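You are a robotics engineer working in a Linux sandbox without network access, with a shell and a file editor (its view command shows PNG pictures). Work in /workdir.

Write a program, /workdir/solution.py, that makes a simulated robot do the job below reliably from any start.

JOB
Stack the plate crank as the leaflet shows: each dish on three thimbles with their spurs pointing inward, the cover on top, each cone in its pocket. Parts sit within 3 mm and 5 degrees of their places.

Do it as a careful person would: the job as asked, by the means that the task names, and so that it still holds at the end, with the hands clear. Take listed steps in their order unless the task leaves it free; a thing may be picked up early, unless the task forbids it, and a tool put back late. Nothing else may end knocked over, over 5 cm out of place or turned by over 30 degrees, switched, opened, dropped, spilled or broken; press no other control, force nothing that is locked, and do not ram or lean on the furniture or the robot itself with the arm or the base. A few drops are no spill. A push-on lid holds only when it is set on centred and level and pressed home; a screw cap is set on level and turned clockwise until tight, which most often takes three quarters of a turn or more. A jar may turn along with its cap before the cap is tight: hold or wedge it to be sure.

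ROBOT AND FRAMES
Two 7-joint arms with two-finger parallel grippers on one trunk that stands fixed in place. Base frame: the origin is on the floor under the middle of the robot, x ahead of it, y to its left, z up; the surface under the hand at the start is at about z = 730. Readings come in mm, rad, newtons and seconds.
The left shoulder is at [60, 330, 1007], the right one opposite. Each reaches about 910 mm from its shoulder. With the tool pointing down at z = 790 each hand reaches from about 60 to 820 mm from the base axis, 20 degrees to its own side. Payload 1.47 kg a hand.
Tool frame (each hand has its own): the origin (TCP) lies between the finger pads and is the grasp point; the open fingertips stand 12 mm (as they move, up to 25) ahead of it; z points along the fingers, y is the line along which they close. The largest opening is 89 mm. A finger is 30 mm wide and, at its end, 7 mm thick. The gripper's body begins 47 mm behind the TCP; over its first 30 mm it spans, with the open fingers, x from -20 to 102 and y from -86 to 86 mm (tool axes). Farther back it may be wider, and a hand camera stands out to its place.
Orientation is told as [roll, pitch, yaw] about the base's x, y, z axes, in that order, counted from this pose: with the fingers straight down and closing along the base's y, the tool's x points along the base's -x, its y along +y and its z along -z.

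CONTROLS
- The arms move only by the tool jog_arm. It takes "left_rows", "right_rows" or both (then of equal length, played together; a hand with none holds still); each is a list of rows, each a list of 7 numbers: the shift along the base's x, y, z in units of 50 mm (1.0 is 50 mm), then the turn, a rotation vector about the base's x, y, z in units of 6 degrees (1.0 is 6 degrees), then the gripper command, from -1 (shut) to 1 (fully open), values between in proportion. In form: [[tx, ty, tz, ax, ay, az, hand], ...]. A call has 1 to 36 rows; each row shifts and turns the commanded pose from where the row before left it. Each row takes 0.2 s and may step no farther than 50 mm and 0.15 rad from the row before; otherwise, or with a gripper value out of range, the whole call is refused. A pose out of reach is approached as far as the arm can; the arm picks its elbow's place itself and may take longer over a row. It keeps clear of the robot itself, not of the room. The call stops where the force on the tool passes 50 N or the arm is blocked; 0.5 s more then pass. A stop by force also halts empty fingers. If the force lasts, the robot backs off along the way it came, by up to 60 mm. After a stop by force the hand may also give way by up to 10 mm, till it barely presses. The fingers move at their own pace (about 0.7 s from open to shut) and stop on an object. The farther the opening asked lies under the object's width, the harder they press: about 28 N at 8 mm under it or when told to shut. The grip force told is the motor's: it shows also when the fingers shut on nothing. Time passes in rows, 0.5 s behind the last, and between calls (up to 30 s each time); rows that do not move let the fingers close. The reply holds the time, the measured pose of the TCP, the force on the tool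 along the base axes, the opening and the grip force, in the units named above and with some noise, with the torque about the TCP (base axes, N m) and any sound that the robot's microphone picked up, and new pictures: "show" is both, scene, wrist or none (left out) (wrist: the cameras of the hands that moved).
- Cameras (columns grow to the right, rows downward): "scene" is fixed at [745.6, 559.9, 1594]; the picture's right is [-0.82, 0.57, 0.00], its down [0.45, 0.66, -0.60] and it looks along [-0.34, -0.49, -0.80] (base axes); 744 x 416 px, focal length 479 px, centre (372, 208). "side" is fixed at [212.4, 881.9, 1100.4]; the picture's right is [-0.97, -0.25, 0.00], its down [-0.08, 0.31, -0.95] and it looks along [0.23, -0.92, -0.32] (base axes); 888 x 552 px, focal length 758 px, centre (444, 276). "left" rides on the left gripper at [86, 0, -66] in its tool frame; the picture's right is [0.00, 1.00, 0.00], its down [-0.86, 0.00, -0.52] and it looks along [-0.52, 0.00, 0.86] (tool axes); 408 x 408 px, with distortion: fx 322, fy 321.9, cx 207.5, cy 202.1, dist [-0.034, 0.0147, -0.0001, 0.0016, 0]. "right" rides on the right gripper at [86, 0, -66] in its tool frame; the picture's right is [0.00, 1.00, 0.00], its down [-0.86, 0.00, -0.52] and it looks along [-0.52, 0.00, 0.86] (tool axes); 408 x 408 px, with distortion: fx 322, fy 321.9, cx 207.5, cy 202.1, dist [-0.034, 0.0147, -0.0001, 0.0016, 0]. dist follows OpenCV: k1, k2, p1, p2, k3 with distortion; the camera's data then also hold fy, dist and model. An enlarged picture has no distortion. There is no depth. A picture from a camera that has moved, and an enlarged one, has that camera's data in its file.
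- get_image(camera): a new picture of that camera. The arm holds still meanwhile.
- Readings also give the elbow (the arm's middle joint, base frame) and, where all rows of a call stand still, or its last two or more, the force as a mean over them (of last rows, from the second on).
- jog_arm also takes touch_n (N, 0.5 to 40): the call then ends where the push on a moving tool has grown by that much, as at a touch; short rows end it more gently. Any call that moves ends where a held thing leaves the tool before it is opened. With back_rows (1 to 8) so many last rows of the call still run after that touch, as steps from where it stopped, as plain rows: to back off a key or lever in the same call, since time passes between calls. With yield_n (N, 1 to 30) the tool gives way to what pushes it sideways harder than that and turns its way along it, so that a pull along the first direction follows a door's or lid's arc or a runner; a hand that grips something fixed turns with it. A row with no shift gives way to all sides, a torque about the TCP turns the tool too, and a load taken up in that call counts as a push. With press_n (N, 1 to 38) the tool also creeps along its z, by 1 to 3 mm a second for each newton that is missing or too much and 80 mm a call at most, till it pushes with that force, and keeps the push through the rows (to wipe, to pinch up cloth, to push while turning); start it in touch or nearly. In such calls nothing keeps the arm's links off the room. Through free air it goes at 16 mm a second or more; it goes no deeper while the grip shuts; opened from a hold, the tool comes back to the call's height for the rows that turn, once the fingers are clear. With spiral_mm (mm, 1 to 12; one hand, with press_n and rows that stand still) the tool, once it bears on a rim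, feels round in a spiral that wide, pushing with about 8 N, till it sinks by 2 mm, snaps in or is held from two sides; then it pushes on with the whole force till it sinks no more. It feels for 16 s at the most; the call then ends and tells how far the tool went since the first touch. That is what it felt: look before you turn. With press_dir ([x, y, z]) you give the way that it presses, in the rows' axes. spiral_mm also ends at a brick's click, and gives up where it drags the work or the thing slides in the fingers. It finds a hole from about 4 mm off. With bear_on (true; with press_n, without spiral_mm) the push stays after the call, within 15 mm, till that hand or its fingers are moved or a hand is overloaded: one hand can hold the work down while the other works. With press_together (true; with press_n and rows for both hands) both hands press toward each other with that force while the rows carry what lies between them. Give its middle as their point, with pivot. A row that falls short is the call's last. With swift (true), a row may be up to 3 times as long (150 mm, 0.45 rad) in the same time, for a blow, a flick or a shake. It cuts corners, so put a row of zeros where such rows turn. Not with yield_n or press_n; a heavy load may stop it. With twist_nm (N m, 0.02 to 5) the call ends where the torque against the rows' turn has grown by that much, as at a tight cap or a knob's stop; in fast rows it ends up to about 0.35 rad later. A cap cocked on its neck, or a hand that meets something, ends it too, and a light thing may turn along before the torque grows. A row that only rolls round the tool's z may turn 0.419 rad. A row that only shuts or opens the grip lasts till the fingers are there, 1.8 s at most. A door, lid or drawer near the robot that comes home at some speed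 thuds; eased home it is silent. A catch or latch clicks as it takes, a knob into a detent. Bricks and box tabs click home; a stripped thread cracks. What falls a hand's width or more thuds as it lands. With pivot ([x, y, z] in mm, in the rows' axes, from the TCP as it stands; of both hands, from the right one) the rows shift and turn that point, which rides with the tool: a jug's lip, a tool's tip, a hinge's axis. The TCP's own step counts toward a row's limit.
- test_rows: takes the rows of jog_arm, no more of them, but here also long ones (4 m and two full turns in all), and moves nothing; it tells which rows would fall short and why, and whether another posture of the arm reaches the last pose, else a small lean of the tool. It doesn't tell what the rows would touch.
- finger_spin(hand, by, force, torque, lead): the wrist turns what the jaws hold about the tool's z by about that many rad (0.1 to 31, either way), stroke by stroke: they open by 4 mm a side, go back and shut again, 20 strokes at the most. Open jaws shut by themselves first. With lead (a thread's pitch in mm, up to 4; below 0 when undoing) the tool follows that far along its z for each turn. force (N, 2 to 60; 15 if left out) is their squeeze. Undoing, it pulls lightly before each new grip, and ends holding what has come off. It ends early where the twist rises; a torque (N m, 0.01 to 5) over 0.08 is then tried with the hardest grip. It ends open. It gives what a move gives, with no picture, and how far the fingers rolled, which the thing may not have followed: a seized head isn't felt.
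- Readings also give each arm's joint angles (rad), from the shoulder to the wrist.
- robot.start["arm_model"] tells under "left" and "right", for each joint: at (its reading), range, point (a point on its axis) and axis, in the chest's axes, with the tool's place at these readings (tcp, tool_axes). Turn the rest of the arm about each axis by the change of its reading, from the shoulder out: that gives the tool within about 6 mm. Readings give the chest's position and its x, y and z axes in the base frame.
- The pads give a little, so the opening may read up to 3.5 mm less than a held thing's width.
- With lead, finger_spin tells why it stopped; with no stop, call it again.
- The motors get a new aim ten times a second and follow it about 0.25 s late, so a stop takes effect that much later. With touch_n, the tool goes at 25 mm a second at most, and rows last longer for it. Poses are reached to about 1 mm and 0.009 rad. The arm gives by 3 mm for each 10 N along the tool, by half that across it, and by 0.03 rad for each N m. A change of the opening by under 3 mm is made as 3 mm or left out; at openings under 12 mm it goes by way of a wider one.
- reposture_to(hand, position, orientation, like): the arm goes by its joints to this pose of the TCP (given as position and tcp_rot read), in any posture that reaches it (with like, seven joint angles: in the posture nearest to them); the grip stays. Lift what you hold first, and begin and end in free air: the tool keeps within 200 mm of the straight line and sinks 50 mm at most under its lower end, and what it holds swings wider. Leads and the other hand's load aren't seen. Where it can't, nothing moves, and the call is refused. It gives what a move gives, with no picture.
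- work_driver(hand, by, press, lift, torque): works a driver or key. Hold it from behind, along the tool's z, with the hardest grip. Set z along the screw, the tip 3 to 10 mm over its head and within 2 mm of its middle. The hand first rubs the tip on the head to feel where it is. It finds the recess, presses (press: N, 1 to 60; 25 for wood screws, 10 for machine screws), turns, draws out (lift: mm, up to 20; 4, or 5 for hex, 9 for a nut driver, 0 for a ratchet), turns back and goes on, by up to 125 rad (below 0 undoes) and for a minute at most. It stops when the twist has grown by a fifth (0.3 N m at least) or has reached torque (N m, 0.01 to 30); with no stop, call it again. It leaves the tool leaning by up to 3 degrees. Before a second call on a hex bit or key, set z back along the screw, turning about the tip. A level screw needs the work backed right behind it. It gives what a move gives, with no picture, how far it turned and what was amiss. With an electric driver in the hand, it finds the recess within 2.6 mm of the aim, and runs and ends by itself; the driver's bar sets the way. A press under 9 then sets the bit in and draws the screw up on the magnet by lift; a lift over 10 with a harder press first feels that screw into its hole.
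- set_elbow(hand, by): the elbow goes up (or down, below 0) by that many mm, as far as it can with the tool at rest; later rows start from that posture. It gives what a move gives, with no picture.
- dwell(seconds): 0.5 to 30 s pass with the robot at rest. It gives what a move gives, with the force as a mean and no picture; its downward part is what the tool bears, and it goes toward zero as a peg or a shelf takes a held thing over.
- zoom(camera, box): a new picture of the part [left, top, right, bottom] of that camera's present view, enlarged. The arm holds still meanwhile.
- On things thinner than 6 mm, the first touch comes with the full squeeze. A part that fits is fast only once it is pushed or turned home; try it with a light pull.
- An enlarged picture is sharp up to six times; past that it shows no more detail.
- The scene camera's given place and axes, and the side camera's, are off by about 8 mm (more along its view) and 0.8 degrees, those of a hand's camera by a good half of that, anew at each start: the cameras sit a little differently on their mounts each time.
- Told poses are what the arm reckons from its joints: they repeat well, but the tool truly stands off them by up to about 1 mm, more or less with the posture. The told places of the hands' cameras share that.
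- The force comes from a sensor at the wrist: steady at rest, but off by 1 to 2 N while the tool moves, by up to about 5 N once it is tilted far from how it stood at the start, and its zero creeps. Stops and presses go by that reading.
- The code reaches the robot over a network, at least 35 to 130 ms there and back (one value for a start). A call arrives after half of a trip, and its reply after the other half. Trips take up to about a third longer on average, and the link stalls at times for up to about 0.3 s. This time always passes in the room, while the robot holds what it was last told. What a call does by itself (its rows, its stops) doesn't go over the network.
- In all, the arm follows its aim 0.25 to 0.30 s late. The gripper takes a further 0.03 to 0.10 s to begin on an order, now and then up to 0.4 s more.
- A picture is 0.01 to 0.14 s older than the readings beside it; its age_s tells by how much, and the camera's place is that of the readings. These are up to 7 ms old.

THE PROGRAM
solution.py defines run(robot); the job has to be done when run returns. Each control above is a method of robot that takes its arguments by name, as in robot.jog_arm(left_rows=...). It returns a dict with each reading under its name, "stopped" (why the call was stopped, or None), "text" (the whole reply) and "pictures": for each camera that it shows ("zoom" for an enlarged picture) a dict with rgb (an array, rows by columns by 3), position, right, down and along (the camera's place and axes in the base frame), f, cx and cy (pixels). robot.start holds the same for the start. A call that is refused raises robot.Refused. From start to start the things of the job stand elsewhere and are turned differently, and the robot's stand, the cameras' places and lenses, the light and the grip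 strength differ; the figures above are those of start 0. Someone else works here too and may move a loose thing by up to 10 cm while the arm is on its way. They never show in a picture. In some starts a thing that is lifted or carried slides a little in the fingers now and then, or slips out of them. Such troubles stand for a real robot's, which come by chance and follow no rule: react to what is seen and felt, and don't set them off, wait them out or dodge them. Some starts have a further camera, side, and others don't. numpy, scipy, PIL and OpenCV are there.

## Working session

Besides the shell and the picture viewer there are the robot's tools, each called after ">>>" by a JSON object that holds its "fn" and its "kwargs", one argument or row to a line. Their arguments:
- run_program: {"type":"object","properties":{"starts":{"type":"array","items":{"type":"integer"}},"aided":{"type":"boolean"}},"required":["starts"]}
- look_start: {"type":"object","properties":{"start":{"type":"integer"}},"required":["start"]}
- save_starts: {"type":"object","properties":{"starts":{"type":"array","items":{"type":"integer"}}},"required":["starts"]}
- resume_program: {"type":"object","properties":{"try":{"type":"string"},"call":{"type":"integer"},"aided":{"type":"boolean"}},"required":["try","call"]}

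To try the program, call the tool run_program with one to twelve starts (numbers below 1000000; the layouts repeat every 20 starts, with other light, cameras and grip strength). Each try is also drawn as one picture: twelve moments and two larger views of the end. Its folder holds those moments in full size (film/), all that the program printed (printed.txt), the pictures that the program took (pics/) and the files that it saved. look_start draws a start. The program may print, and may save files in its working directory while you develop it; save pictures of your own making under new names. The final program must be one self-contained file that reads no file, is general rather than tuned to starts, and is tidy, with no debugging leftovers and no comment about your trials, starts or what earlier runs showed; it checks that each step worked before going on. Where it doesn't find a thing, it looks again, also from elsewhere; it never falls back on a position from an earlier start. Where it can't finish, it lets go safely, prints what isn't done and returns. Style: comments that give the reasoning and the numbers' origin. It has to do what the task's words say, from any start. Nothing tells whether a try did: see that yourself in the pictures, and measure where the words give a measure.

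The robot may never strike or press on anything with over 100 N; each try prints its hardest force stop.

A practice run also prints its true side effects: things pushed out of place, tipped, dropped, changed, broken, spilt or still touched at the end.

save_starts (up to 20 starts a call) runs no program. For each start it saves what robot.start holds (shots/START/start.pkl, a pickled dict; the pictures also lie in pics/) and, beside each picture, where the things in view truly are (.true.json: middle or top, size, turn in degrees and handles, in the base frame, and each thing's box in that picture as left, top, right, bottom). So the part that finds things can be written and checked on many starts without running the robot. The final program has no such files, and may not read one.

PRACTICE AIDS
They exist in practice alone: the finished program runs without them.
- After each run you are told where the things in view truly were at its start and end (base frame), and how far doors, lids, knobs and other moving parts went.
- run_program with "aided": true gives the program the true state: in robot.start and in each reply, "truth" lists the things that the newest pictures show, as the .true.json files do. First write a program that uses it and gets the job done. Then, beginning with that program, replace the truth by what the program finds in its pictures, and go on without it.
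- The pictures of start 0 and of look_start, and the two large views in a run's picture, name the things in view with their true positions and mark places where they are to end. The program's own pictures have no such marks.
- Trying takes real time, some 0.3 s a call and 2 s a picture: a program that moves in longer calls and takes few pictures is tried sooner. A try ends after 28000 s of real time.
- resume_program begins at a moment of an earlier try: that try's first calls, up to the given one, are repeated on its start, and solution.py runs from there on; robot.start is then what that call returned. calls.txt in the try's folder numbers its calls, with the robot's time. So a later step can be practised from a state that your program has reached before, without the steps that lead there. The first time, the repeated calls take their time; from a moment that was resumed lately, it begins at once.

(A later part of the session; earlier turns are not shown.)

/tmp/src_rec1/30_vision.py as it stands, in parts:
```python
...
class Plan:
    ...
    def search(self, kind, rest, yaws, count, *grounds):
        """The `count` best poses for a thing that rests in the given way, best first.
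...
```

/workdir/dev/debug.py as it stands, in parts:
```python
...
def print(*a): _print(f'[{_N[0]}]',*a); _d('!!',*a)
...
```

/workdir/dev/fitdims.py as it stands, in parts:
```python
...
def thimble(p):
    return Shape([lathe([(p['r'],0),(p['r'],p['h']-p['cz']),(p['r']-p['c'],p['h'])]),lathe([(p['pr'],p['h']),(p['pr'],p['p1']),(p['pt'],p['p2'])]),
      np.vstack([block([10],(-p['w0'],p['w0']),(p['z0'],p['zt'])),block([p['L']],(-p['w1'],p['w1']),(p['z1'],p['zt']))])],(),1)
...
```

```bash
cd /workdir; awk -F'[][ ]' '$2>=245 && $2<=345' runs/038_start114/debug.txt | cut -c1-260
```

```text
[247 386s]   sight v51 thimble q0.69 (412.1,-361.3,741.9) y54.2 t0.0 d(-0.0,-1.2,-0.1|0.0,0.0,0.4) n18
[249 390s]   feel False d(0.2,0.1,0.8|-0.0,-0.0,0.1) [-0.5  0.2  0.7] 36.5
[250 391s]   fingers 0 22.0 [-0.5  0.2  0.6]
[254 396s]   measure_held v52 thimble q0.58 (401.7,-85.4,863.2) y59.7 t0.1 d(0.1,0.2,-0.1|0.1,-0.1,-0.1) n1
[254 396s]   measure_held v52 thimble q0.58 (401.8,-85.4,863.4) y59.7 t0.2 d(0.1,0.3,-0.3|0.1,-0.2,-0.1) n27
[254 396s]   measure_stack v52 base q0.71 L1134 (431.8,-35.1,742.0) y179.7 t0.1 d(0.4,0.1,-0.0|0.0,0.1,0.1)
[254 396s]   measure_stack v52 base q0.71 L1134 (431.9,-35.1,742.0) y179.7 t0.1 d(0.5,0.1,-0.0|0.0,0.1,0.1)
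[254 396s]   measure_stack v52 base q0.72 L1138 (431.8,-35.2,741.9) y179.7 t0.1 d(-0.0,-0.0,-0.1|0.0,0.1,-0.0)
[255 397s]   fingers 0 22.0 [-1.   0.3  0.5]
[256 399s]   feel False d(-0.4,-0.3,-0.1|-0.1,-0.1,-0.0) [-0.4  0.   0.6] 22.0
[257 402s] STOP stopped in row 12 (right hand): the force on the tool changed by as much as was asked; the commanded pose now lies on the row's line, as far along as the tool got [([403.1, -85.1, 854.7], 22.0)]
[257 402s]   feel True d(0.0,-0.1,2.5|-0.1,-0.1,-0.0) [-0.9 -0.1  1.3] 22.0
[257 402s]   eased thimble d(0.0,-0.1,-0.0|-0.1,-0.1,-0.0)
[258 403s]   fingers 32 32.7 [-0.9  0.2  0.8]
[260 404s]   measure_stack v53 base q0.69 L717 (431.4,-35.3,742.0) y179.7 t0.0 d(-0.0,-0.1,0.0|0.0,0.0,0.0)
[260 404s]   measure_stack v53 base q0.70 L716 (431.9,-35.3,742.2) y179.6 t0.1 d(0.5,-0.1,0.2|-0.0,0.1,-0.0)
[260 404s]   measure_stack v53 base q0.71 L716 (431.9,-35.3,742.2) y179.6 t0.1 d(0.0,-0.0,0.0|-0.0,0.0,-0.0)
[260 404s]   misfit v53 thimble q0.67 (402.9,-85.3,817.8) y59.6 t0.1 d(0.8,0.1,-0.2|0.0,0.1,-0.1) n1
[261 404s] plan thimble (564.1,-365.8,741.9) y-174.9 t0.1 right cost 1.2 to (489.4,-35.6,818.0) y179.7 t0.0 L0/0 w22 az-105 lean0 at[ 0.  0. 37.] tw 84/40 0.1s
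[265 410s]   sight v54 thimble q0.74 (564.1,-366.1,742.3) y-175.1 t0.0 d(0.0,-0.4,0.3|0.0,0.0,-0.1) n18
[267 414s]   feel False d(-0.2,-0.1,0.7|-0.2,0.1,0.2) [-0.6  0.1  0.8] 36.1
[268 415s]   fingers 0 22.0 [-0.6  0.5  0.6]
[272 420s]   measure_held v55 thimble q0.57 (489.4,-35.4,863.2) y172.1 t0.3 d(0.7,0.2,-0.0|-0.0,0.0,7.6) n1
[272 420s]   measure_held v55 thimble q0.57 (489.4,-35.3,863.4) y171.6 t0.2 d(0.8,0.2,-0.2|0.0,-0.2,8.1) n27
[272 420s]   measure_stack v55 base q0.65 L1382 (431.9,-34.6,741.7) y180.0 t0.1 d(0.5,0.6,-0.3|-0.0,0.1,0.3)
[272 420s]   measure_stack v55 base q0.65 L1382 (431.9,-34.6,741.7) y-180.0 t0.1 d(0.5,0.6,-0.3|-0.0,0.0,0.4)
[272 420s]   measure_stack v55 base q0.65 L1382 (431.9,-34.6,741.7) y-180.0 t0.1 d(-0.0,-0.0,-0.0|-0.0,0.0,-0.0)
[274 422s]   measure_held v56 thimble q0.60 (489.8,-34.6,863.1) y176.3 t0.3 d(0.1,-0.0,-0.0|-0.0,0.1,3.7) n1
[274 422s]   measure_held v56 thimble q0.59 (489.8,-34.6,863.1) y176.1 t0.3 d(0.1,-0.0,-0.1|-0.0,0.0,3.9) n27
[274 422s]   measure_stack v56 base q0.68 L1118 (432.0,-34.7,741.9) y-180.0 t0.0 d(0.6,0.5,-0.1|-0.0,0.0,0.4)
[274 422s]   measure_stack v56 base q0.67 L1126 (432.0,-34.7,741.9) y-179.9 t0.0 d(0.6,0.5,-0.1|-0.0,0.0,0.4)
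[274 422s]   measure_stack v56 base q0.68 L1118 (432.0,-34.7,741.9) y-179.9 t0.1 d(-0.0,-0.0,0.0|-0.0,0.0,-0.0)
[275 424s]   fingers 0 22.0 [-0.6  0.5  0.3]
[276 426s]   feel False d(-0.6,-0.1,-0.3|0.1,-0.1,-0.1) [-0.7  0.3  0.5] 22.0
[277 429s] STOP stopped in row 12 (right hand): the force on the tool changed by as much as was asked; the commanded pose now lies on the row's line, as far along as the tool got [([489.5, -35.2, 855.0], 22.0)]
[277 429s]   feel True d(-0.3,-0.1,2.9|0.1,-0.1,-0.1) [-0.7  0.3  1.2] 22.0
[277 429s]   eased thimble d(-0.3,-0.1,0.4|0.1,-0.1,-0.1)
[278 430s]   fingers 32 32.7 [-0.7  0.4  0.8]
[280 431s]   measure_stack v57 base q0.68 L563 (431.9,-34.5,741.9) y179.6 t0.0 d(0.5,0.7,-0.1|-0.0,0.0,-0.1)
[280 431s]   measure_stack v57 base q0.68 L563 (431.8,-34.5,742.0) y179.6 t0.0 d(0.4,0.8,0.0|-0.0,0.0,-0.0)
[280 431s]   measure_stack v57 base q0.68 L558 (431.8,-34.4,742.1) y179.5 t0.1 d(-0.0,0.0,0.0|-0.0,0.0,-0.1)
[280 431s]   misfit v57 thimble q0.70 (489.8,-35.4,817.9) y-169.9 t0.5 d(-0.1,-0.5,0.0|-0.3,0.2,10.5) n1
[280 431s] !! Trying again: the thimble sits 0.5 mm and 10.5 degrees off its place.
[288 440s]   measure_stack v58 base q0.65 L7862 (431.7,-34.5,742.0) y179.8 t0.1 d(0.3,0.7,0.0|0.0,0.1,0.2)
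[288 440s]   measure_stack v58 base q0.65 L7862 (431.7,-34.5,742.1) y179.8 t0.1 d(0.3,0.7,0.1|0.0,0.1,0.2)
[288 440s]   measure_stack v58 base q0.65 L7860 (431.7,-34.5,742.0) y179.8 t0.2 d(-0.1,0.0,-0.1|0.0,0.1,0.0)
[288 440s]   misfit v58 green dish q0.80 (432.5,-34.5,796.3) y-60.2 t1.0 d(0.6,0.1,-0.8|0.2,-1.1,0.0) n1
[288 440s]   misfit v58 thimble q0.56 (403.3,-84.7,817.8) y58.6 t0.5 d(0.6,-0.0,-0.3|0.4,-0.4,-1.2) n24
[288 440s]   propped v58 thimble q0.60 (490.4,-35.0,817.7) y-169.8 t2.0 d(0.6,-0.9,3.7|-0.7,-1.9,-4.8) n7
[288 440s]   propped v58 thimble q0.47 (404.4,15.2,788.1) y-116.8 t1.9 d(1.6,-0.2,-1.9|-0.9,-1.7,3.2) n7
[288 440s]   propped v58 thimble q0.53 (403.6,-84.1,817.1) y59.3 t2.3 d(-0.7,1.0,3.1|2.3,-0.2,-0.7) n7
[288 440s]   propped v58 thimble q0.19 (348.4,-166.7,757.0) y-132.2 t9.5 d(-0.4,-5.1,7.0|-9.5,-0.1,3.2) n7
[288 440s]   propped v58 thimble q0.26 (604.1,-93.3,776.5) y88.5 t16.8 d(7.8,-3.6,10.5|-7.2,-15.2,-0.5) n7
[288 440s]   propped v58 thimble q0.25 (572.1,-81.0,805.4) y81.1 t2.8 d(1.3,1.2,-0.6|2.1,1.8,6.1) n7
[288 440s]   propped v58 thimble q0.15 (324.5,-123.3,854.9) y97.3 t12.8 d(-1.8,6.8,0.9|11.8,5.1,-7.4) n7
[288 440s]   propped v58 thimble q0.22 (474.6,-23.0,806.8) y134.3 t22.9 d(-9.2,-6.9,0.8|-17.5,14.7,-1.1) n7
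[288 440s]   propped v58 thimble q0.11 (491.6,-113.3,796.9) y-62.3 t8.1 d(-2.7,1.8,-9.1|4.8,6.5,-2.1) n7
[288 440s]   propped v58 thimble q0.20 (285.6,77.7,854.4) y69.7 t18.3 d(-4.7,-3.7,0.4|-10.4,15.0,8.4) n7
[288 440s] stock 7s pink dish [592.  80. 742.], white dish [466. 315. 742.], cover [656. 267. 736.] t9, yellow cone [ 535. -404.  742.], orange cone [ 478. -366.  742.], thimble [ 404. -436.  741.], thimble [ 322. -401.  742.], thimble [ 476. -417.  742.], thi
[288 440s] plan thimble (490.5,-35.1,817.8) y-170.1 t2.3 NONE 0.0s
[289 440s] plan thimble (490.5,-35.1,817.8) y-170.1 t2.3 right cost 0.2 to (525.6,-159.0,742.0) y0.0 t0.0 L2/0 w22 az-60 lean0 at[ 0.  0. 37.] tw 95/-80 0.2s
[292 455s]   sight v61 thimble q0.74 (489.7,-34.3,818.4) y-168.9 t0.1 d(-0.8,0.8,0.6|1.0,2.0,1.2) n18
[294 459s]   feel False d(0.4,-0.2,0.6|0.2,0.2,-0.3) [-0.7  0.3  0.7] 35.7
[295 461s]   fingers 0 22.0 [-0.6  0.4  1. ]
[300 472s]   feel False d(0.6,0.7,0.3|0.1,-0.1,0.1) [-1.1  0.4  0.6] 22.0
[301 474s]   feel False d(0.7,0.7,-0.1|0.2,-0.1,0.1) [-1.1  0.5  0.5] 22.0
[302 475s]   fingers 32 32.7 [-1.   0.5  0.6]
[310 483s]   measure_stack v62 base q0.66 L8276 (431.1,-35.0,742.7) y179.8 t0.2 d(-0.3,0.2,0.7|0.0,0.1,0.1)
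[310 483s]   measure_stack v62 base q0.66 L8274 (431.1,-35.0,742.7) y179.8 t0.2 d(-0.3,0.2,0.7|0.0,0.1,0.1)
[310 483s]   measure_stack v62 base q0.66 L8273 (431.1,-34.9,742.6) y179.8 t0.3 d(-0.1,0.0,-0.1|0.0,0.1,0.0)
[310 483s]   misfit v62 green dish q0.83 (431.7,-34.8,797.1) y-60.2 t0.9 d(0.4,0.2,-0.6|0.7,-0.6,0.0) n1
[310 483s]   misfit v62 thimble q0.58 (402.5,-85.2,818.5) y58.5 t0.2 d(0.4,-0.0,-0.2|0.2,-0.0,-1.3) n24
[310 483s]   propped v62 thimble q0.60 (490.3,-35.5,790.0) y117.8 t3.7 d(2.0,0.1,-0.0|-0.5,-3.6,-2.2) n7
[310 483s]   propped v62 thimble q0.49 (402.9,14.1,789.2) y-116.6 t1.9 d(0.1,-1.3,-0.8|-1.9,-0.0,3.4) n7
[310 483s]   propped v62 thimble q0.59 (402.9,-84.5,818.4) y59.2 t1.6 d(0.1,-0.9,-3.6|1.5,-0.5,-0.8) n7
[310 483s]   propped v62 thimble q0.61 (523.9,-157.2,744.0) y1.9 t1.0 d(4.1,-4.6,-14.0|-1.0,0.3,1.9) n7
[310 483s]   propped v62 thimble q0.22 (562.1,-79.9,821.6) y79.7 t1.6 d(1.8,-0.8,-0.4|-0.0,1.6,4.7) n7
[310 483s]   propped v62 thimble q0.20 (346.2,-160.6,768.4) y-131.5 t3.5 d(-1.1,-1.9,2.4|-3.5,-0.4,3.6) n7
[310 483s]   propped v62 thimble q0.33 (608.1,-94.7,767.8) y89.2 t16.2 d(7.3,-3.6,9.8|-5.9,-15.1,-0.1) n7
[310 483s]   propped v62 thimble q0.29 (486.6,-110.3,851.5) y-19.0 t6.6 d(-1.7,0.4,-2.5|4.9,4.3,-4.2) n7
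[310 483s]   propped v62 thimble q0.29 (493.6,-120.3,830.8) y-12.6 t2.9 d(-2.2,-2.1,0.8|-1.9,2.2,2.4) n7
[310 483s]   propped v62 thimble q0.20 (287.6,82.5,850.9) y72.4 t8.1 d(-2.7,1.1,-3.1|2.1,7.9,12.3) n7
[310 483s] stock 6s pink dish [592.  80. 742.], white dish [466. 315. 742.], cover [656. 267. 736.] t9, yellow cone [ 535. -404.  742.], orange cone [ 478. -366.  742.], thimble [ 404. -436.  741.], thimble [ 322. -401.  742.], thimble [ 476. -417.  742.], thi
[310 483s] plan thimble (489.9,-35.6,789.9) y116.8 t3.1 NONE 0.0s
[311 483s] plan thimble (489.9,-35.6,789.9) y116.8 t3.1 right cost 7.8 to (525.6,-159.0,742.0) y0.0 t0.0 L27/30 w22 az60 lean30 at[ -6. -11.  41.] tw 143/41 0.5s
[314 500s]   sight v65 thimble q0.79 (489.7,-34.9,789.8) y156.8 t1.9 d(-0.2,0.8,-0.1|-1.5,1.6,39.8) n18
[314 500s] plan thimble (489.7,-34.9,789.8) y156.8 t1.9 NONE 0.0s
[315 500s] plan thimble (489.7,-34.9,789.8) y156.8 t1.9 right cost 9.2 to (525.6,-159.0,742.0) y0.0 t0.0 L28/30 w22 az15 lean30 at[-12.  -3.  41.] tw 138/-5 0.5s
[317 502s]   sight v66 thimble q0.82 (489.3,-34.8,789.8) y156.8 t1.3 d(-0.4,0.1,-0.0|-0.0,0.7,-0.0) n18
[319 506s]   feel False d(-0.1,0.3,0.6|-0.1,-0.1,0.0) [-0.9 -0.3  0.7] 36.5
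[320 507s]   fingers 0 21.7 [-0.9 -0.3  0.8]
[325 518s] STOP stopped in row 6 (right hand): the force on the tool changed by as much as was asked; the commanded pose now lies on the row's line, as far along as the tool got [([514.5, -162.7, 817.9], 21.7)]
[325 518s]   feel True d(0.8,-0.5,18.6|0.2,-0.5,0.3) [-0.7  1.3  0.8] 21.7
[325 518s] !! Trying again: the thimble met something above the board.
[326 518s]   fingers 0 21.7 [-1.   1.2  1.2]
[329 525s]   feel False d(-0.2,0.9,-0.3|0.0,0.2,0.1) [-1.   0.5  0.7] 21.7
[330 527s] STOP stopped in row 8 (right hand): the force on the tool changed by as much as was asked; the commanded pose now lies on the row's line, as far along as the tool got [([471.4, -196.7, 788.2], 21.7)]
[330 527s]   feel True d(-0.9,0.3,3.1|0.0,0.2,0.1) [-1.1  0.9  1.5] 21.7
[331 528s]   fingers 32 31.9 [-1.   0.9  1.1]
[339 537s]   measure_stack v67 base q0.50 L8229 (431.0,-34.8,742.2) y179.7 t0.0 d(-0.4,0.4,0.2|0.0,0.0,0.1)
[339 537s]   measure_stack v67 base q0.50 L8231 (431.0,-34.8,742.2) y179.7 t0.0 d(-0.4,0.4,0.2|0.0,0.0,0.1)
[339 537s]   measure_stack v67 base q0.50 L8229 (431.0,-34.8,742.2) y179.7 t0.0 d(-0.0,-0.0,0.0|0.0,0.0,-0.0)
[339 537s]   misfit v67 green dish q0.51 (430.0,-35.2,796.9) y-60.3 t4.6 d(-1.1,-0.3,-0.4|-2.2,4.0,0.0) n1
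[339 537s]   misfit v67 thimble q0.13 (399.0,-86.0,818.1) y58.7 t1.4 d(-2.8,-1.1,-0.1|1.1,-0.9,-1.0) n24
[339 537s] !! The green dish has to be set anew.
[339 537s] !! The thimble has to be set anew.
[339 537s]   propped v67 dish q0.74 (432.8,-33.1,791.6) y-0.2 t10.6 d(-1.5,2.0,9.6|1.5,10.5,-0.3) n7
[339 537s]   propped v67 thimble q0.51 (403.7,14.9,789.9) y-120.8 t7.9 d(-3.6,2.5,-0.1|3.7,7.0,-0.8) n7
[339 537s]   propped v67 thimble q0.42 (521.6,-154.6,756.5) y3.4 t2.6 d(3.3,-5.0,-9.5|-2.5,0.6,3.4) n7
[339 537s]   propped v67 thimble q0.44 (410.2,-78.0,818.7) y140.0 t12.2 d(-1.6,-6.4,-3.3|-11.1,5.2,-10.2) n7
[339 537s]   propped v67 thimble q0.32 (487.7,-28.2,751.0) y112.3 t14.3 d(-2.1,5.9,-7.0|14.1,2.2,7.0) n7
[339 537s]   propped v67 thimble q0.61 (473.7,-207.6,742.9) y-66.3 t0.6 d(1.9,-2.5,-7.1|-0.2,-0.5,8.7) n7
[339 537s]   propped v67 thimble q0.17 (346.6,-160.5,767.9) y-131.9 t4.2 d(-0.7,-1.9,1.9|-4.2,0.2,3.2) n7
[339 537s]   propped v67 thimble q0.20 (558.0,-80.1,829.2) y77.7 t3.0 d(0.7,-2.5,-0.8|-2.3,1.9,2.6) n7
[339 537s]   propped v67 thimble q0.22 (570.0,-76.0,803.6) y79.3 t13.8 d(-0.8,6.1,-2.4|12.5,5.9,5.1) n7
[339 537s]   propped v67 thimble q0.26 (605.1,-94.2,774.2) y84.5 t28.3 d(8.8,-4.6,8.2|-9.4,-26.7,-3.4) n7
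[339 537s]   propped v67 thimble q0.26 (485.9,-32.6,800.2) y-120.3 t7.4 d(5.1,3.0,-5.8|-0.8,-7.4,-0.5) n7
[339 537s] stock 6s pink dish [592.  80. 742.], white dish [466. 315. 742.], cover [656. 267. 736.] t9, yellow cone [ 535. -404.  742.], orange cone [ 478. -366.  742.], thimble [ 404. -436.  741.], thimble [ 322. -401.  742.], thimble [ 476. -417.  742.], thi
```

```bash
cd /workdir; awk -F'[][ ]' '$2>=305 && $2<=380' runs/038_start115/debug.txt | cut -c1-330; cat dev/lib.py
```

```text
[307 468s]   sight v59 pink dish q0.89 (406.2,97.0,741.1) y-105.0 t0.1 d(-0.2,-0.5,-0.9|-0.0,-0.0,-0.0) n1
[309 472s]   feel False d(-0.5,0.1,0.6|0.0,-0.1,-0.1) [-0.2  0.7  0.2] 25.0
[310 473s]   fingers 0 7.4 [-0.4  0.5  0.3]
[315 479s]   measure_held v60 pink dish q0.72 (480.9,-85.1,872.0) y-60.4 t0.2 d(-0.8,0.1,-0.3|-0.1,0.1,0.0) n1
[315 479s]   measure_held v60 pink dish q0.70 (480.9,-85.2,872.1) y-60.4 t0.2 d(-0.8,0.1,-0.4|-0.1,0.1,0.0) n27
[315 479s]   measure_stack v60 base q0.62 L1086 (482.3,-84.6,741.7) y179.8 t0.0 d(0.9,-0.3,-0.3|-0.0,0.0,0.0)
[315 479s]   measure_stack v60 base q0.62 L1086 (482.3,-84.6,741.8) y179.8 t0.0 d(0.9,-0.3,-0.2|-0.0,0.0,0.0)
[315 479s]   measure_stack v60 base q0.62 L1086 (482.3,-84.6,741.7) y179.8 t0.1 d(-0.0,-0.0,-0.0|-0.0,0.0,-0.0)
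[316 481s]   fingers 0 7.0 [-0.3  0.6 -0.4]
[317 482s]   feel False d(0.3,-0.3,0.3|-0.1,-0.1,-0.2) [ 0.1  1.  -0.8] 7.4
[318 487s]   feel False d(0.3,-0.1,-0.4|-0.1,-0.1,0.3) [-0.3  0.5  0. ] 7.4
[319 488s]   fingers 18 18.3 [0.2 0.7 0.5]
[321 489s]   measure_stack v61 base q0.61 L1196 (482.1,-84.5,741.5) y179.7 t0.1 d(0.7,-0.1,-0.5|-0.1,0.0,-0.1)
[321 489s]   measure_stack v61 base q0.61 L1193 (482.1,-84.5,741.5) y179.7 t0.1 d(0.7,-0.1,-0.5|-0.1,0.0,-0.1)
[321 489s]   measure_stack v61 base q0.61 L1193 (482.0,-84.5,741.5) y179.7 t0.1 d(-0.0,-0.0,-0.1|-0.0,0.0,-0.0)
[321 489s]   misfit v61 pink dish q0.83 (482.6,-84.9,826.4) y-60.3 t0.3 d(0.5,-0.5,-0.1|-0.1,-0.3,-0.0) n1
[322 489s] plan thimble (634.5,-424.9,741.6) y125.5 t0.0 right cost 0.1 to (452.2,-134.5,848.0) y59.8 t0.0 L0/0 w22 az-60 lean0 at[ 0.  0. 37.] tw 75/-27 0.1s
[326 495s]   sight v62 thimble q0.11 (632.8,-426.1,742.1) y111.3 t0.0 d(-1.6,-1.2,0.1|-0.0,-0.0,-14.2) n18
[335 505s]   propped v63 cone q0.51 (635.1,-382.4,741.0) y35.3 t0.9 d(-1.4,1.4,-9.0|0.8,0.5,5.3) n7
[335 505s]   propped v63 cone q0.49 (586.4,-480.9,743.0) y93.3 t0.9 d(-0.6,-1.2,-7.0|0.0,-0.9,3.3) n7
[335 505s]   propped v63 thimble q0.27 (656.8,-218.4,820.2) y-96.4 t13.6 d(5.2,7.8,6.2|10.2,-9.0,7.8) n7
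[335 505s]   propped v63 thimble q0.24 (652.5,-228.6,836.3) y-93.5 t22.2 d(5.5,5.1,6.3|15.9,-15.5,9.3) n7
[335 505s]   propped v63 thimble q0.26 (669.7,-575.2,801.6) y169.4 t12.5 d(0.2,-5.5,-4.4|-11.7,4.4,-10.2) n7
[335 505s]   propped v63 thimble q0.26 (705.0,-214.4,770.8) y-82.4 t17.3 d(2.5,13.3,-3.2|17.3,-0.7,7.2) n7
[335 505s]   propped v63 thimble q0.24 (605.7,-593.3,843.9) y21.6 t12.9 d(-3.8,4.9,-2.1|12.6,2.9,-8.0) n7
[335 505s]   propped v63 thimble q0.32 (664.5,-604.8,800.0) y-177.6 t10.2 d(3.9,2.4,2.0|6.0,-8.2,2.8) n7
[335 505s]   propped v63 thimble q0.25 (663.3,-569.7,843.6) y-177.0 t20.7 d(5.7,-9.0,5.6|-15.1,-14.1,1.1) n7
[335 505s]   propped v63 thimble q0.23 (484.4,-357.4,837.2) y-15.7 t6.2 d(-0.7,0.8,-0.8|-1.6,-5.9,-0.7) n7
[335 505s]   propped v63 thimble q0.41 (440.7,-487.6,763.1) y82.3 t2.1 d(0.6,-1.8,-2.9|-1.5,-1.4,7.4) n7
[335 505s]   propped v63 thimble q0.21 (482.4,-357.5,862.4) y-10.5 t17.4 d(-10.1,0.7,8.4|-1.3,17.4,5.3) n7
[335 505s] stock 9s white dish [515. 265. 742.], cover [618. 186. 743.], purple cone [ 684. -168.  730.], thimble [ 430. -486.  742.], thimble [ 368. -442.  742.], yellow cone [ 586. -481.  742.], orange cone [ 635. -383.  742.]
[335 505s] !! Trying again: the thimble isn't where it was seen.
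[342 520s]   measure_stack v66 base q0.65 L8322 (480.8,-84.4,741.9) y179.7 t0.2 d(-0.5,-0.0,-0.1|0.0,0.2,-0.1)
[342 520s]   measure_stack v66 base q0.65 L8322 (480.8,-84.4,741.9) y179.7 t0.2 d(-0.5,-0.0,-0.1|0.0,0.2,-0.1)
[342 520s]   measure_stack v66 base q0.65 L8343 (480.7,-84.4,741.7) y179.7 t0.3 d(-0.1,0.0,-0.1|0.0,0.1,0.0)
[342 520s]   misfit v66 pink dish q0.85 (481.8,-84.7,826.2) y-60.3 t0.9 d(0.7,-0.2,-0.7|0.2,-1.1,0.0) n1
[342 520s]   propped v66 thimble q0.57 (540.4,-84.5,819.9) y119.9 t3.3 d(2.2,0.3,-2.1|-0.3,-3.3,-0.1) n7
[342 520s]   propped v66 thimble q0.47 (451.6,-134.8,817.8) y127.4 t1.4 d(0.3,-2.0,-4.2|-1.4,-0.1,7.4) n7
[342 520s]   propped v66 thimble q0.51 (453.0,-33.9,817.8) y-116.0 t0.5 d(0.2,1.4,-4.2|-0.0,0.5,4.0) n7
[342 520s]   propped v66 thimble q0.18 (394.9,-213.2,762.1) y-134.1 t6.9 d(-2.4,-3.9,4.1|-6.5,2.5,1.1) n7
[342 520s]   propped v66 thimble q0.19 (487.6,104.0,841.5) y-88.0 t1.9 d(0.4,-0.2,-4.5|-1.0,1.6,2.0) n7
[342 520s]   propped v66 thimble q0.15 (526.3,-69.2,802.6) y-90.1 t12.0 d(-7.5,-3.9,-3.4|-7.7,9.2,-0.7) n7
[342 520s]   propped v66 thimble q0.21 (306.5,17.8,814.9) y-88.1 t23.3 d(-2.3,9.6,0.9|23.0,3.4,2.4) n7
[342 520s]   propped v66 thimble q0.20 (309.2,-102.0,829.3) y-82.3 t12.2 d(-4.1,0.8,-0.7|10.0,7.1,8.3) n7
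[342 520s]   propped v66 thimble q0.28 (656.9,-157.4,774.5) y89.7 t29.7 d(9.1,-3.6,8.5|-8.8,-28.4,1.9) n7
[342 520s]   propped v66 thimble q0.19 (334.6,31.5,844.6) y73.5 t15.6 d(-1.2,-5.2,6.6|-12.4,9.4,12.9) n7
[342 520s] stock 5s white dish [515. 265. 742.], cover [618. 186. 743.], purple cone [ 684. -168.  730.], thimble [ 430. -486.  742.], thimble [ 368. -442.  742.], yellow cone [ 586. -481.  742.], orange cone [ 635. -383.  742.], thimble [541. -84. 820.] t4
[342 520s] plan thimble (540.6,-84.4,819.8) y120.1 t3.6 NONE 0.0s
[343 520s] plan thimble (540.6,-84.4,819.8) y120.1 t3.6 right cost 8.6 to (551.1,-210.1,742.0) y60.0 t0.0 L26/30 w22 az-120 lean-30 at[ -6. -11.  41.] tw -26/-72 0.4s
[346 531s]   sight v69 thimble q0.66 (541.9,-84.6,818.9) y156.7 t1.0 d(1.3,-0.1,-0.9|-1.5,2.6,36.5) n18
[346 531s] plan thimble (541.9,-84.6,818.9) y156.7 t1.0 NONE 0.0s
[347 531s] plan thimble (541.9,-84.6,818.9) y156.7 t1.0 right cost 9.6 to (551.1,-210.1,742.0) y0.0 t0.0 L29/30 w22 az15 lean30 at[-12.  -3.  41.] tw 145/1 0.5s
[352 540s]   sight v70 thimble q0.77 (540.0,-84.2,818.9) y154.9 t0.9 d(-2.0,0.4,0.0|0.1,0.1,-1.8) n18
[354 545s]   feel False d(0.6,-0.2,0.2|0.1,-0.1,-0.0) [0.5 0.1 0.2] 36.7
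[355 546s]   fingers 0 21.4 [0.5 0.3 0.1]
[360 558s]   feel False d(-0.3,0.2,0.7|0.1,0.2,-0.1) [-0.4  0.7 -0.2] 21.4
[361 560s]   feel False d(-0.3,0.7,0.3|0.1,0.2,0.0) [-0.4  0.5  0.1] 21.4
[362 561s]   fingers 32 32.8 [-0.5  0.6 -0.1]
[372 571s]   measure_stack v71 base q0.51 L8302 (481.5,-84.2,742.6) y179.8 t0.1 d(0.1,0.2,0.6|-0.0,0.1,0.1)
[372 571s]   measure_stack v71 base q0.50 L8309 (481.5,-84.2,742.5) y179.8 t0.1 d(0.1,0.2,0.5|-0.0,0.1,0.1)
[372 571s]   measure_stack v71 base q0.51 L8298 (481.4,-84.1,742.6) y179.8 t0.1 d(-0.0,0.0,0.1|-0.0,0.1,0.0)
[372 571s]   misfit v71 pink dish q0.42 (483.0,-84.4,824.4) y-60.2 t1.2 d(1.4,-0.2,-3.2|-0.5,-1.1,0.0) n1
[372 571s] !! The pink dish has to be set anew.
[372 571s]   propped v71 dish q0.75 (477.6,-84.1,821.6) y-0.4 t17.6 d(-1.6,0.3,7.6|0.5,17.6,-0.5) n7
[372 571s]   propped v71 thimble q0.51 (541.7,-84.7,789.2) y-118.1 t6.8 d(3.5,0.1,-0.8|-0.7,-6.7,1.7) n7
[372 571s]   propped v71 thimble q0.48 (454.1,-34.3,819.5) y-112.4 t4.4 d(-0.1,2.5,-2.5|4.0,1.7,7.7) n7
[372 571s]   propped v71 thimble q0.43 (451.7,-135.3,819.4) y108.3 t9.7 d(-4.1,-4.0,-2.6|-7.7,6.0,-12.0) n7
[372 571s]   propped v71 thimble q0.56 (550.0,-208.7,741.9) y25.0 t0.1 d(2.8,-0.9,-8.1|-0.1,0.0,-5.0) n7
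[372 571s]   propped v71 thimble q0.29 (520.7,-87.7,849.3) y116.7 t9.2 d(-2.6,-2.9,-12.7|-8.3,4.0,-3.7) n7
[372 571s]   propped v71 thimble q0.16 (394.7,-204.9,774.4) y-137.3 t3.9 d(-2.5,1.4,0.4|1.5,3.6,-2.3) n7
[372 571s]   propped v71 thimble q0.19 (488.8,102.9,842.4) y-89.9 t2.8 d(1.5,-1.3,-3.6|-2.8,0.5,0.1) n7
[372 571s]   propped v71 thimble q0.21 (537.1,-186.0,812.5) y-138.5 t18.6 d(3.3,-5.2,-1.5|-15.8,-9.9,-2.9) n7
[372 571s]   propped v71 thimble q0.22 (310.6,15.2,826.1) y-87.1 t20.1 d(-1.2,7.1,4.1|20.0,1.8,3.1) n7
[372 571s]   propped v71 thimble q0.28 (666.1,-160.6,758.9) y89.2 t29.5 d(9.4,-3.8,8.9|-8.9,-28.1,1.4) n7
[372 571s] stock 6s white dish [515. 265. 742.], cover [618. 186. 743.], purple cone [ 684. -168.  730.], thimble [ 430. -486.  742.], thimble [ 368. -442.  742.], yellow cone [ 586. -481.  742.], orange cone [ 635. -383.  742.], thimble [ 550. -209.  742.]
import glob,pickle,json,sys,time,os
from PIL import Image
for _f in sorted(glob.glob('/workdir/src/*.py')): exec(compile(open(_f).read(),_f,'exec'))
def truth(s):
    t=json.load(open(glob.glob(f'/workdir/shots/{s%20}/pics/*scene.true.json')[0])); t=t if isinstance(t,list) else t.get('things',t)
    out=[]
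    for o in t:
        c=np.array(o['centre']); a=o['yaw']+90
        if 'base' in o['name']: out.append(Thing('base',flat(c[0],c[1],742,a-180)@pose((-14.5,0,0))))
        elif 'thimble' in o['name']: out.append(Thing('thimble',flat(c[0],c[1],742,a)@pose((-9,0,0))))
        else: out.append(Thing('dish',flat(c[0],c[1],742,0)))
    return out
def overlay(view,things,sc=1.0,label='',others=()):
    im=cv2.resize(view.rgb,None,fx=sc,fy=sc,interpolation=cv2.INTER_CUBIC if sc>=1 else cv2.INTER_AREA)
    m=cv2.resize(view.usable,im.shape[1::-1])>.5; im[cv2.morphologyEx(m.astype(np.uint8),cv2.MORPH_GRADIENT,np.ones((2,2)))>0]=(255,0,255)
    if things:
        e=Edges(view,things,others,1.25)
        if e.count:
            for u,w in zip((view.project(e.points)+.5)*sc-.5,e.nearest(.5)[1]): cv2.circle(im,tuple(np.round(u*16).astype(int).tolist()),11,(0,255,255) if w>.3 else (255,0,0),-1,cv2.LINE_AA,4)
    cv2.putText(im,label,(4,14),0,.45,(255,255,0),1); return im
def mont(ims,n,out='/workdir/pics/a.png'):
    ims=list(ims)
    while len(ims)%n: ims.append(0*ims[0])
    Image.fromarray(np.vstack([np.hstack(ims[i:i+n]) for i in range(0,len(ims),n)])).save(out)
def ps(T): return f'({T[0,3]:.1f},{T[1,3]:.1f},{T[2,3]:.1f}) yaw {yaw_of(T):.1f} tilt {tilt_of(T):.1f}'
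class FakeHand:
    def __init__(s,d): s.__dict__.update(d); s.opening=89; s.mount_doubt=1.5; s.lens=dict(f=322); s.offset=np.array([0,0,d.get('rise',0)]) if 'offset' not in d else d['offset']; s.cast=d.get('cast',np.zeros(2))
def mkview(h,v):
    C=v['told_tool']@h.told_mount; h.pose=pose(h.offset)@v['told_tool']
    return View(h,dict(rgb=v['rgb'],f=v['f'],cx=v['centre'][0]+.5,cy=v['centre'][1]+.5,position=C[:3,3],right=C[:3,0],down=C[:3,1],along=C[:3,2]))
SURV=[22,23,24,26,27,30,31,32,34,37,38,39]
def survey(s):
    d=pickle.load(open(glob.glob(f'/workdir/runs/010_start{s}/survey.pkl')[0],'rb')); out={}
    off=d['right']['base'][:3,3]-d['left']['base'][:3,3]
    for side,n in (('right',6),('left',4)):
        h=FakeHand(d[side]['hand'])
        if side=='left':
            for v in d[side]['V']: v['told_tool']=pose(off)@v['told_tool']
        V=[mkview(h,v) for v in d[side]['V']]; out[side]=V[:n]; out[side+'_cal']=V[n:n+4]; out[side+'_leaf']=V[-1]
    out['base']=Thing('base',d['right']['base']); out['all']=out['right']+out['left']; return out
def mosaic(views,z=750,xs=(180,850),ys=(-700,560)):
    X,Y=np.meshgrid(np.arange(xs[1],xs[0],-1.),np.arange(ys[1],ys[0],-1.),indexing='ij'); P=np.stack([X,Y,0*X+z],-1)
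    best=np.full(X.shape,1e9); out=np.zeros(X.shape+(3,),np.uint8)
    for v in views:
        uv=v.project(P); d=np.where(sample(v.usable,uv)>.99,norm(P-v.camera[:3,3],axis=-1),1e10); m=d<best; out[m]=sample(v.rgb,uv)[m]; best[m]=d[m]
    return out
def load(run):
    d=pickle.load(open(glob.glob(f'/workdir/runs/{run}*/debug.pkl')[0],'rb')); d['dir']=glob.glob(f'/workdir/runs/{run}*')[0]
    d['pics']=sorted(glob.glob(d['dir']+'/pics/*_zoom.png'),key=lambda p:int(os.path.basename(p).split('_')[0]))[-len(d['views']):]; return d
def getview(d,n):
    v=dict(d['views'][n]); v['rgb']=np.array(Image.open(d['pics'][n]).convert('RGB'))
    h=FakeHand(dict(mount=v['mount'],told_mount=v['told_mount'],offset=v['offset'],cast=v['cast'])); h.opening=v['opening']; h.mount_doubt=1
    return mkview(h,v)
def show(run,ns,cols=3,size=600,raw=False):
    d=load(run); ims=[]
    for n in ns:
        v=getview(d,n); L=[l for l in d['log'] if l[1]==n]; last={}
        for l in L: last[l[0]]=l
        things=[Thing(k,p) for l in last.values() for k,p in l[3]]
        sc=size/v.rgb.shape[0]
        if raw: ims.append(cv2.resize(v.rgb,(size,size),interpolation=cv2.INTER_AREA))
        ims.append(overlay(v,things,sc,f'v{n} '+' '.join(f'{k} {l[2]:.2f}' for k,l in last.items()))[:size,:size])
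    mont(ims,cols)
if __name__=='__main__' and len(sys.argv)>2 and sys.argv[0].endswith('lib.py'):
    show(sys.argv[1],[int(a) for a in sys.argv[2].split(',')],*[int(a) for a in sys.argv[3:]])
```

```bash
cd /workdir; cat > /tmp/yawstat.py <<'EOF'
import glob,re,collections,sys,numpy as np
S=collections.defaultdict(list)
for f in sorted(glob.glob('runs/0[23]*/debug.txt')):
    if f<sys.argv[1]: continue
    az=None; held=[]
    for l in open(f):
        m=re.search(r'plan thimble.* az(-?\d+) lean(-?\d+)',l)
        if m: az=(int(m[1]),int(m[2])); held=[]
        if 'measure_held' in l and 'thimble' in l and ' n1' in l and not 'n18' in l: held.append(float(re.search(r',(-?[\d.]+)\) n1',l)[1]))
        m=re.search(r'(check|misfit) v\d+ thimble q([\d.]+).*,(-?[\d.]+)\) n1$',l.strip())
        if m and az and held:
            S[az[0]].append((float(m[3]),held[0],az[1]))
            if abs(float(m[3]))>2: print(f[5:17],l.strip()[:30],az,m[3],held)
            az=None
for k in sorted(S):
    a=np.array(S[k]); print(k,len(a),'check rms %.2f max %.1f | held rms %.2f max %.1f'%(np.sqrt((a[:,0]**2).mean()),abs(a[:,0]).max(),np.sqrt((a[:,1]**2).mean()),abs(a[:,1]).max()))
EOF
python3 /tmp/yawstat.py runs/028; grep -n "thimble" runs/038_start116/debug.txt | grep -v "stock\|sight\|n27" | cut -c1-200 | tail -32
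```

```text
031_start75/ [331 513s]   check v58 thimble (-60, 0) 2.1 [1.7]
032_start77/ [189 306s]   check v37 thimble (90, 0) -4.9 [-5.4]
034_start43/ [165 262s]   check v33 thimble (-105, 0) 2.8 [-0.4]
034_start60/ [109 185s]   check v24 thimble (-90, 0) 6.0 [-0.3]
034_start60/ [350 530s]   check v63 thimble (90, 0) -6.0 [-5.7]
037_start107 [1146 1894s]   misfit v220 thi (-60, 0) 2.6 [1.7]
038_start114 [280 431s]   misfit v57 thimbl (-105, 0) 10.5 [7.6, 3.7]
038_start115 [302 462s]   misfit v58 thimbl (105, 0) -2.2 [-2.9]
038_start118 [245 401s]   misfit v50 thimbl (105, 0) -5.4 [-5.8]
-105 7 check rms 4.14 max 10.5 | held rms 3.79 max 7.6
-90 10 check rms 1.96 max 6.0 | held rms 0.48 max 0.9
-75 36 check rms 0.60 max 1.4 | held rms 0.38 max 0.9
-60 97 check rms 0.52 max 2.6 | held rms 0.79 max 2.7
-45 34 check rms 0.48 max 1.7 | held rms 1.44 max 6.1
-30 3 check rms 0.21 max 0.3 | held rms 0.14 max 0.2
-15 1 check rms 0.30 max 0.3 | held rms 0.50 max 0.5
15 1 check rms 0.20 max 0.2 | held rms 0.40 max 0.4
30 16 check rms 0.36 max 0.8 | held rms 0.64 max 2.4
45 22 check rms 0.33 max 1.0 | held rms 0.33 max 0.7
60 107 check rms 0.38 max 0.9 | held rms 0.67 max 2.7
75 46 check rms 0.38 max 1.2 | held rms 1.01 max 5.6
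90 6 check rms 3.18 max 6.0 | held rms 3.90 max 5.7
105 6 check rms 2.41 max 5.4 | held rms 2.67 max 5.8
144:[204 347s]   eased thimble d(0.6,0.2,-0.2|0.1,0.2,-0.1)
149:[207 349s]   misfit v40 thimble q0.64 (429.9,-14.6,788.5) y154.0 t0.6 d(-0.1,0.6,0.1|0.6,0.2,0.1) n1
167:[226 376s] plan thimble (331.7,-319.3,742.4) y74.8 t0.0 right cost 0.5 to (373.6,68.0,818.0) y-85.9 t0.0 L0/0 w22 az45 lean0 at[ 0.  0. 37.] tw 118/-93 0.0s
171:[238 398s]   measure_held v45 thimble q0.58 (373.6,69.0,862.4) y-86.7 t0.1 d(-1.1,0.4,0.4|0.1,0.2,0.7) n1
180:[241 405s]   eased thimble d(0.3,0.1,0.6|-0.0,-0.1,0.1)
185:[244 407s]   misfit v46 thimble q0.58 (373.5,68.3,817.4) y-85.8 t0.4 d(0.4,0.1,0.1|-0.4,-0.0,0.3) n1
186:[245 407s] plan thimble (385.1,-374.9,742.5) y74.9 t0.1 right cost 0.1 to (329.8,-22.4,818.0) y34.1 t0.0 L0/0 w22 az-60 lean0 at[ 0.  0. 37.] tw 23/-75 0.0s
190:[258 428s]   measure_held v48 thimble q0.62 (328.9,-22.6,863.3) y34.6 t0.5 d(-0.5,0.3,-0.3|0.2,-0.3,-0.1) n1
199:[261 434s]   eased thimble d(0.3,-0.3,-0.7|-0.1,-0.2,-0.1)
204:[264 437s]   misfit v49 thimble q0.61 (330.6,-23.7,818.2) y34.4 t0.2 d(0.6,-0.3,-0.0|-0.0,-0.2,0.3) n1
205:[265 437s] plan thimble (292.1,-371.7,742.4) y-42.1 t0.0 right cost 0.1 to (430.0,-15.2,818.0) y154.1 t0.0 L0/0 w22 az-60 lean0 at[ 0.  0. 37.] tw -92/54 0.0s
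209:[278 462s]   measure_held v51 thimble q0.59 (430.4,-14.3,862.7) y154.2 t0.3 d(0.1,0.2,-0.3|0.1,0.1,-0.3) n1
218:[281 468s]   eased thimble d(-0.5,0.7,0.5|-0.2,0.0,-0.0)
223:[284 471s]   misfit v52 thimble q0.69 (430.0,-14.0,818.3) y154.0 t0.5 d(-0.5,0.9,0.3|0.4,0.3,0.2) n1
242:[306 502s] plan thimble (291.0,-209.7,742.0) y-166.0 t0.0 right cost 0.5 to (373.6,68.0,848.0) y-85.9 t0.0 L0/0 w22 az75 lean0 at[ 0.  0. 37.] tw -118/-63 0.0s
246:[317 523s]   measure_held v57 thimble q0.57 (376.1,68.2,891.1) y-91.6 t1.4 d(1.5,0.3,2.1|0.0,-1.4,5.6) n1
261:[326 538s]   eased thimble d(0.3,-0.0,3.6|0.2,-0.2,-0.1)
262:[326 538s] !! The thimble stopped 3.6 mm above its seat; aiming again.
263:[328 540s]   measure_held v58 thimble q0.55 (373.2,67.7,889.5) y-85.8 t0.3 d(-0.2,0.1,0.4|-0.0,0.4,-0.1) n1
278:[337 555s]   eased thimble d(-0.1,0.4,2.7|-0.1,-0.2,-0.0)
283:[340 557s]   misfit v59 thimble q0.65 (372.5,68.4,848.3) y-86.5 t0.3 d(-0.4,-0.0,0.3|0.1,-0.3,-0.3) n1
284:[341 557s] plan thimble (290.7,-281.2,742.9) y-152.6 t0.0 right cost 0.2 to (329.8,-22.4,848.0) y34.1 t0.0 L0/0 w22 az60 lean0 at[ 0.  0. 37.] tw -105/45 0.1s
288:[351 578s]   measure_held v61 thimble q0.56 (328.4,-22.7,893.4) y33.9 t0.4 d(0.5,0.4,-0.2|0.1,0.4,-0.1) n1
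297:[354 585s]   eased thimble d(0.3,-0.2,0.6|0.2,0.1,-0.1)
302:[357 587s]   misfit v62 thimble q0.66 (331.8,-22.4,848.7) y37.1 t0.5 d(-0.1,0.5,0.3|0.2,0.5,-0.1) n1
303:[358 587s] plan thimble (564.6,-278.4,742.1) y66.3 t0.0 right cost 0.1 to (431.6,-10.1,848.0) y157.3 t0.0 L0/0 w22 az-60 lean0 at[ 0.  0. 37.] tw 0/57 0.0s
305:[363 594s] plan thimble (563.5,-279.0,742.6) y-15.6 t0.1 right cost 0.2 to (431.6,-10.1,848.0) y157.3 t0.0 L0/0 w22 az-45 lean0 at[ 0.  0. 37.] tw -66/72 0.1s
309:[374 614s]   measure_held v65 thimble q0.32 (430.9,-6.8,892.0) y155.1 t1.7 d(1.9,0.3,0.9|0.0,-1.8,2.3) n1
311:[374 614s]   measure_held v65 thimble q0.43 (431.6,-8.8,887.8) y157.2 t2.4 d(-0.0,-0.0,0.2|0.1,0.3,-0.0) n1
315:[376 616s]   measure_held v66 thimble q0.53 (430.3,-13.1,893.6) y152.9 t0.2 d(-0.1,-0.0,0.0|0.1,-0.0,0.1) n1
324:[379 623s]   eased thimble d(0.4,0.5,0.6|-0.2,0.0,-0.1)
329:[382 625s]   misfit v67 thimble q0.67 (430.1,-12.7,848.6) y153.1 t0.6 d(-0.1,0.7,0.1|0.5,0.3,-0.0) n1
```

```bash
cd /workdir; python3 dev/lib.py 038_start114 55,56,57 3 600; awk -F'[][ ]' '$2>=190 && $2<=215' runs/038_start121/debug.txt | cut -c1-230 | grep -v propped
```

```text
[191 323s]   measure_held v42 thimble q0.58 (390.7,-9.2,803.1) y122.3 t0.8 d(-0.1,0.1,-0.2|-0.1,0.7,0.2) n1
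[191 323s]   measure_held v42 thimble q0.57 (390.7,-9.2,803.1) y122.4 t0.7 d(-0.1,0.1,-0.2|-0.1,0.6,0.2) n27
[191 323s]   measure_stack v42 base q0.71 L580 (361.3,39.7,741.4) y3.0 t0.0 d(0.4,0.2,-0.6|0.0,0.0,0.6)
[191 323s]   measure_stack v42 base q0.72 L576 (361.3,39.7,741.5) y3.1 t0.0 d(0.4,0.2,-0.5|0.0,0.0,0.7)
[191 323s]   measure_stack v42 base q0.71 L580 (361.4,39.7,741.4) y3.1 t0.0 d(0.0,0.0,-0.1|0.0,-0.0,-0.0)
[192 325s]   fingers 0 22.0 [-0.1  0.  -0.4]
[193 327s]   feel False d(-0.6,0.3,-0.2|-0.1,-0.0,-0.2) [ 0.3  0.  -0.2] 22.0
[194 330s] STOP stopped in row 12 (left hand): the force on the tool changed by as much as was asked; the commanded pose now lies on the row's line, as far along as the tool got [([393.7, -10.0, 794.5], 22.0)]
[194 330s]   feel True d(-0.2,-0.2,3.2|-0.1,-0.0,-0.2) [-0.2 -0.1  0.3] 22.0
[194 330s]   eased thimble d(-0.2,-0.2,0.7|-0.1,-0.0,-0.2)
[195 331s]   fingers 32 32.5 [-0.2  0.   0. ]
[197 332s]   measure_stack v43 base q0.78 L392 (361.7,39.5,741.8) y2.9 t0.0 d(0.8,-0.1,-0.2|-0.0,0.0,0.5)
[197 332s]   measure_stack v43 base q0.79 L392 (361.8,39.3,741.7) y3.0 t0.0 d(0.9,-0.2,-0.3|-0.0,0.0,0.7)
[197 332s]   measure_stack v43 base q0.79 L392 (361.9,39.3,741.5) y3.1 t0.0 d(0.1,-0.0,-0.1|0.0,-0.0,0.0)
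[197 332s]   misfit v43 thimble q0.76 (393.0,-9.2,758.5) y123.1 t0.2 d(-0.2,0.1,0.6|-0.2,-0.1,0.3) n1
[198 332s] plan blue dish (267.3,408.3,742.0) y0.0 t0.1 left cost 1.0 to (360.9,39.5,767.0) y122.4 t0.0 L0/0 w8 az-90 lean0 at[41.  0. 32.] tw 30/75 0.2s
[203 344s]   sight v44 blue dish q0.93 (266.7,409.8,741.8) y150.0 t0.1 d(-0.6,1.4,-0.2|0.0,-0.1,-0.0) n1
[205 348s] !! Trying again: the left hand ended 31 mm from its goal without a touch.
[214 360s]   measure_stack v45 base q0.66 L6560 (361.7,38.9,743.1) y3.0 t0.1 d(0.8,-0.6,1.1|0.0,-0.1,0.6)
[214 360s]   measure_stack v45 base q0.66 L6560 (361.7,38.9,743.1) y3.0 t0.1 d(0.8,-0.6,1.1|0.0,-0.1,0.6)
[214 360s]   measure_stack v45 base q0.66 L6560 (361.7,38.9,743.2) y3.0 t0.1 d(0.0,-0.0,0.0|0.0,-0.0,0.0)
[214 360s]   misfit v45 thimble q0.54 (387.9,90.2,759.1) y-116.3 t0.7 d(-0.2,-0.4,-0.1|-0.2,0.8,0.7) n24
[214 360s]   misfit v45 thimble q0.53 (304.2,35.5,759.1) y2.8 t0.6 d(0.4,-0.4,0.1|-0.5,0.4,-0.2) n24
[214 360s]   misfit v45 thimble q0.58 (393.4,-9.6,759.5) y123.1 t0.7 d(0.1,0.2,0.4|-0.6,0.4,0.1) n24
[214 360s] stock 0s blue dish [267. 410. 742.], pink dish [291. 205. 741.], green dish [416. 206. 741.], white dish [415. 366. 741.], cover [519. 287. 742.], yellow cone [ 419. -360.  743.], orange cone [ 507. -302.  743.], purple
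[215 360s] plan blue dish (266.7,409.8,741.8) y150.0 t0.1 left cost 1.0 to (360.9,39.5,767.0) y-117.6 t0.0 L0/0 w8 az90 lean0 at[41.  0. 32.] tw 85/22 0.1s
```

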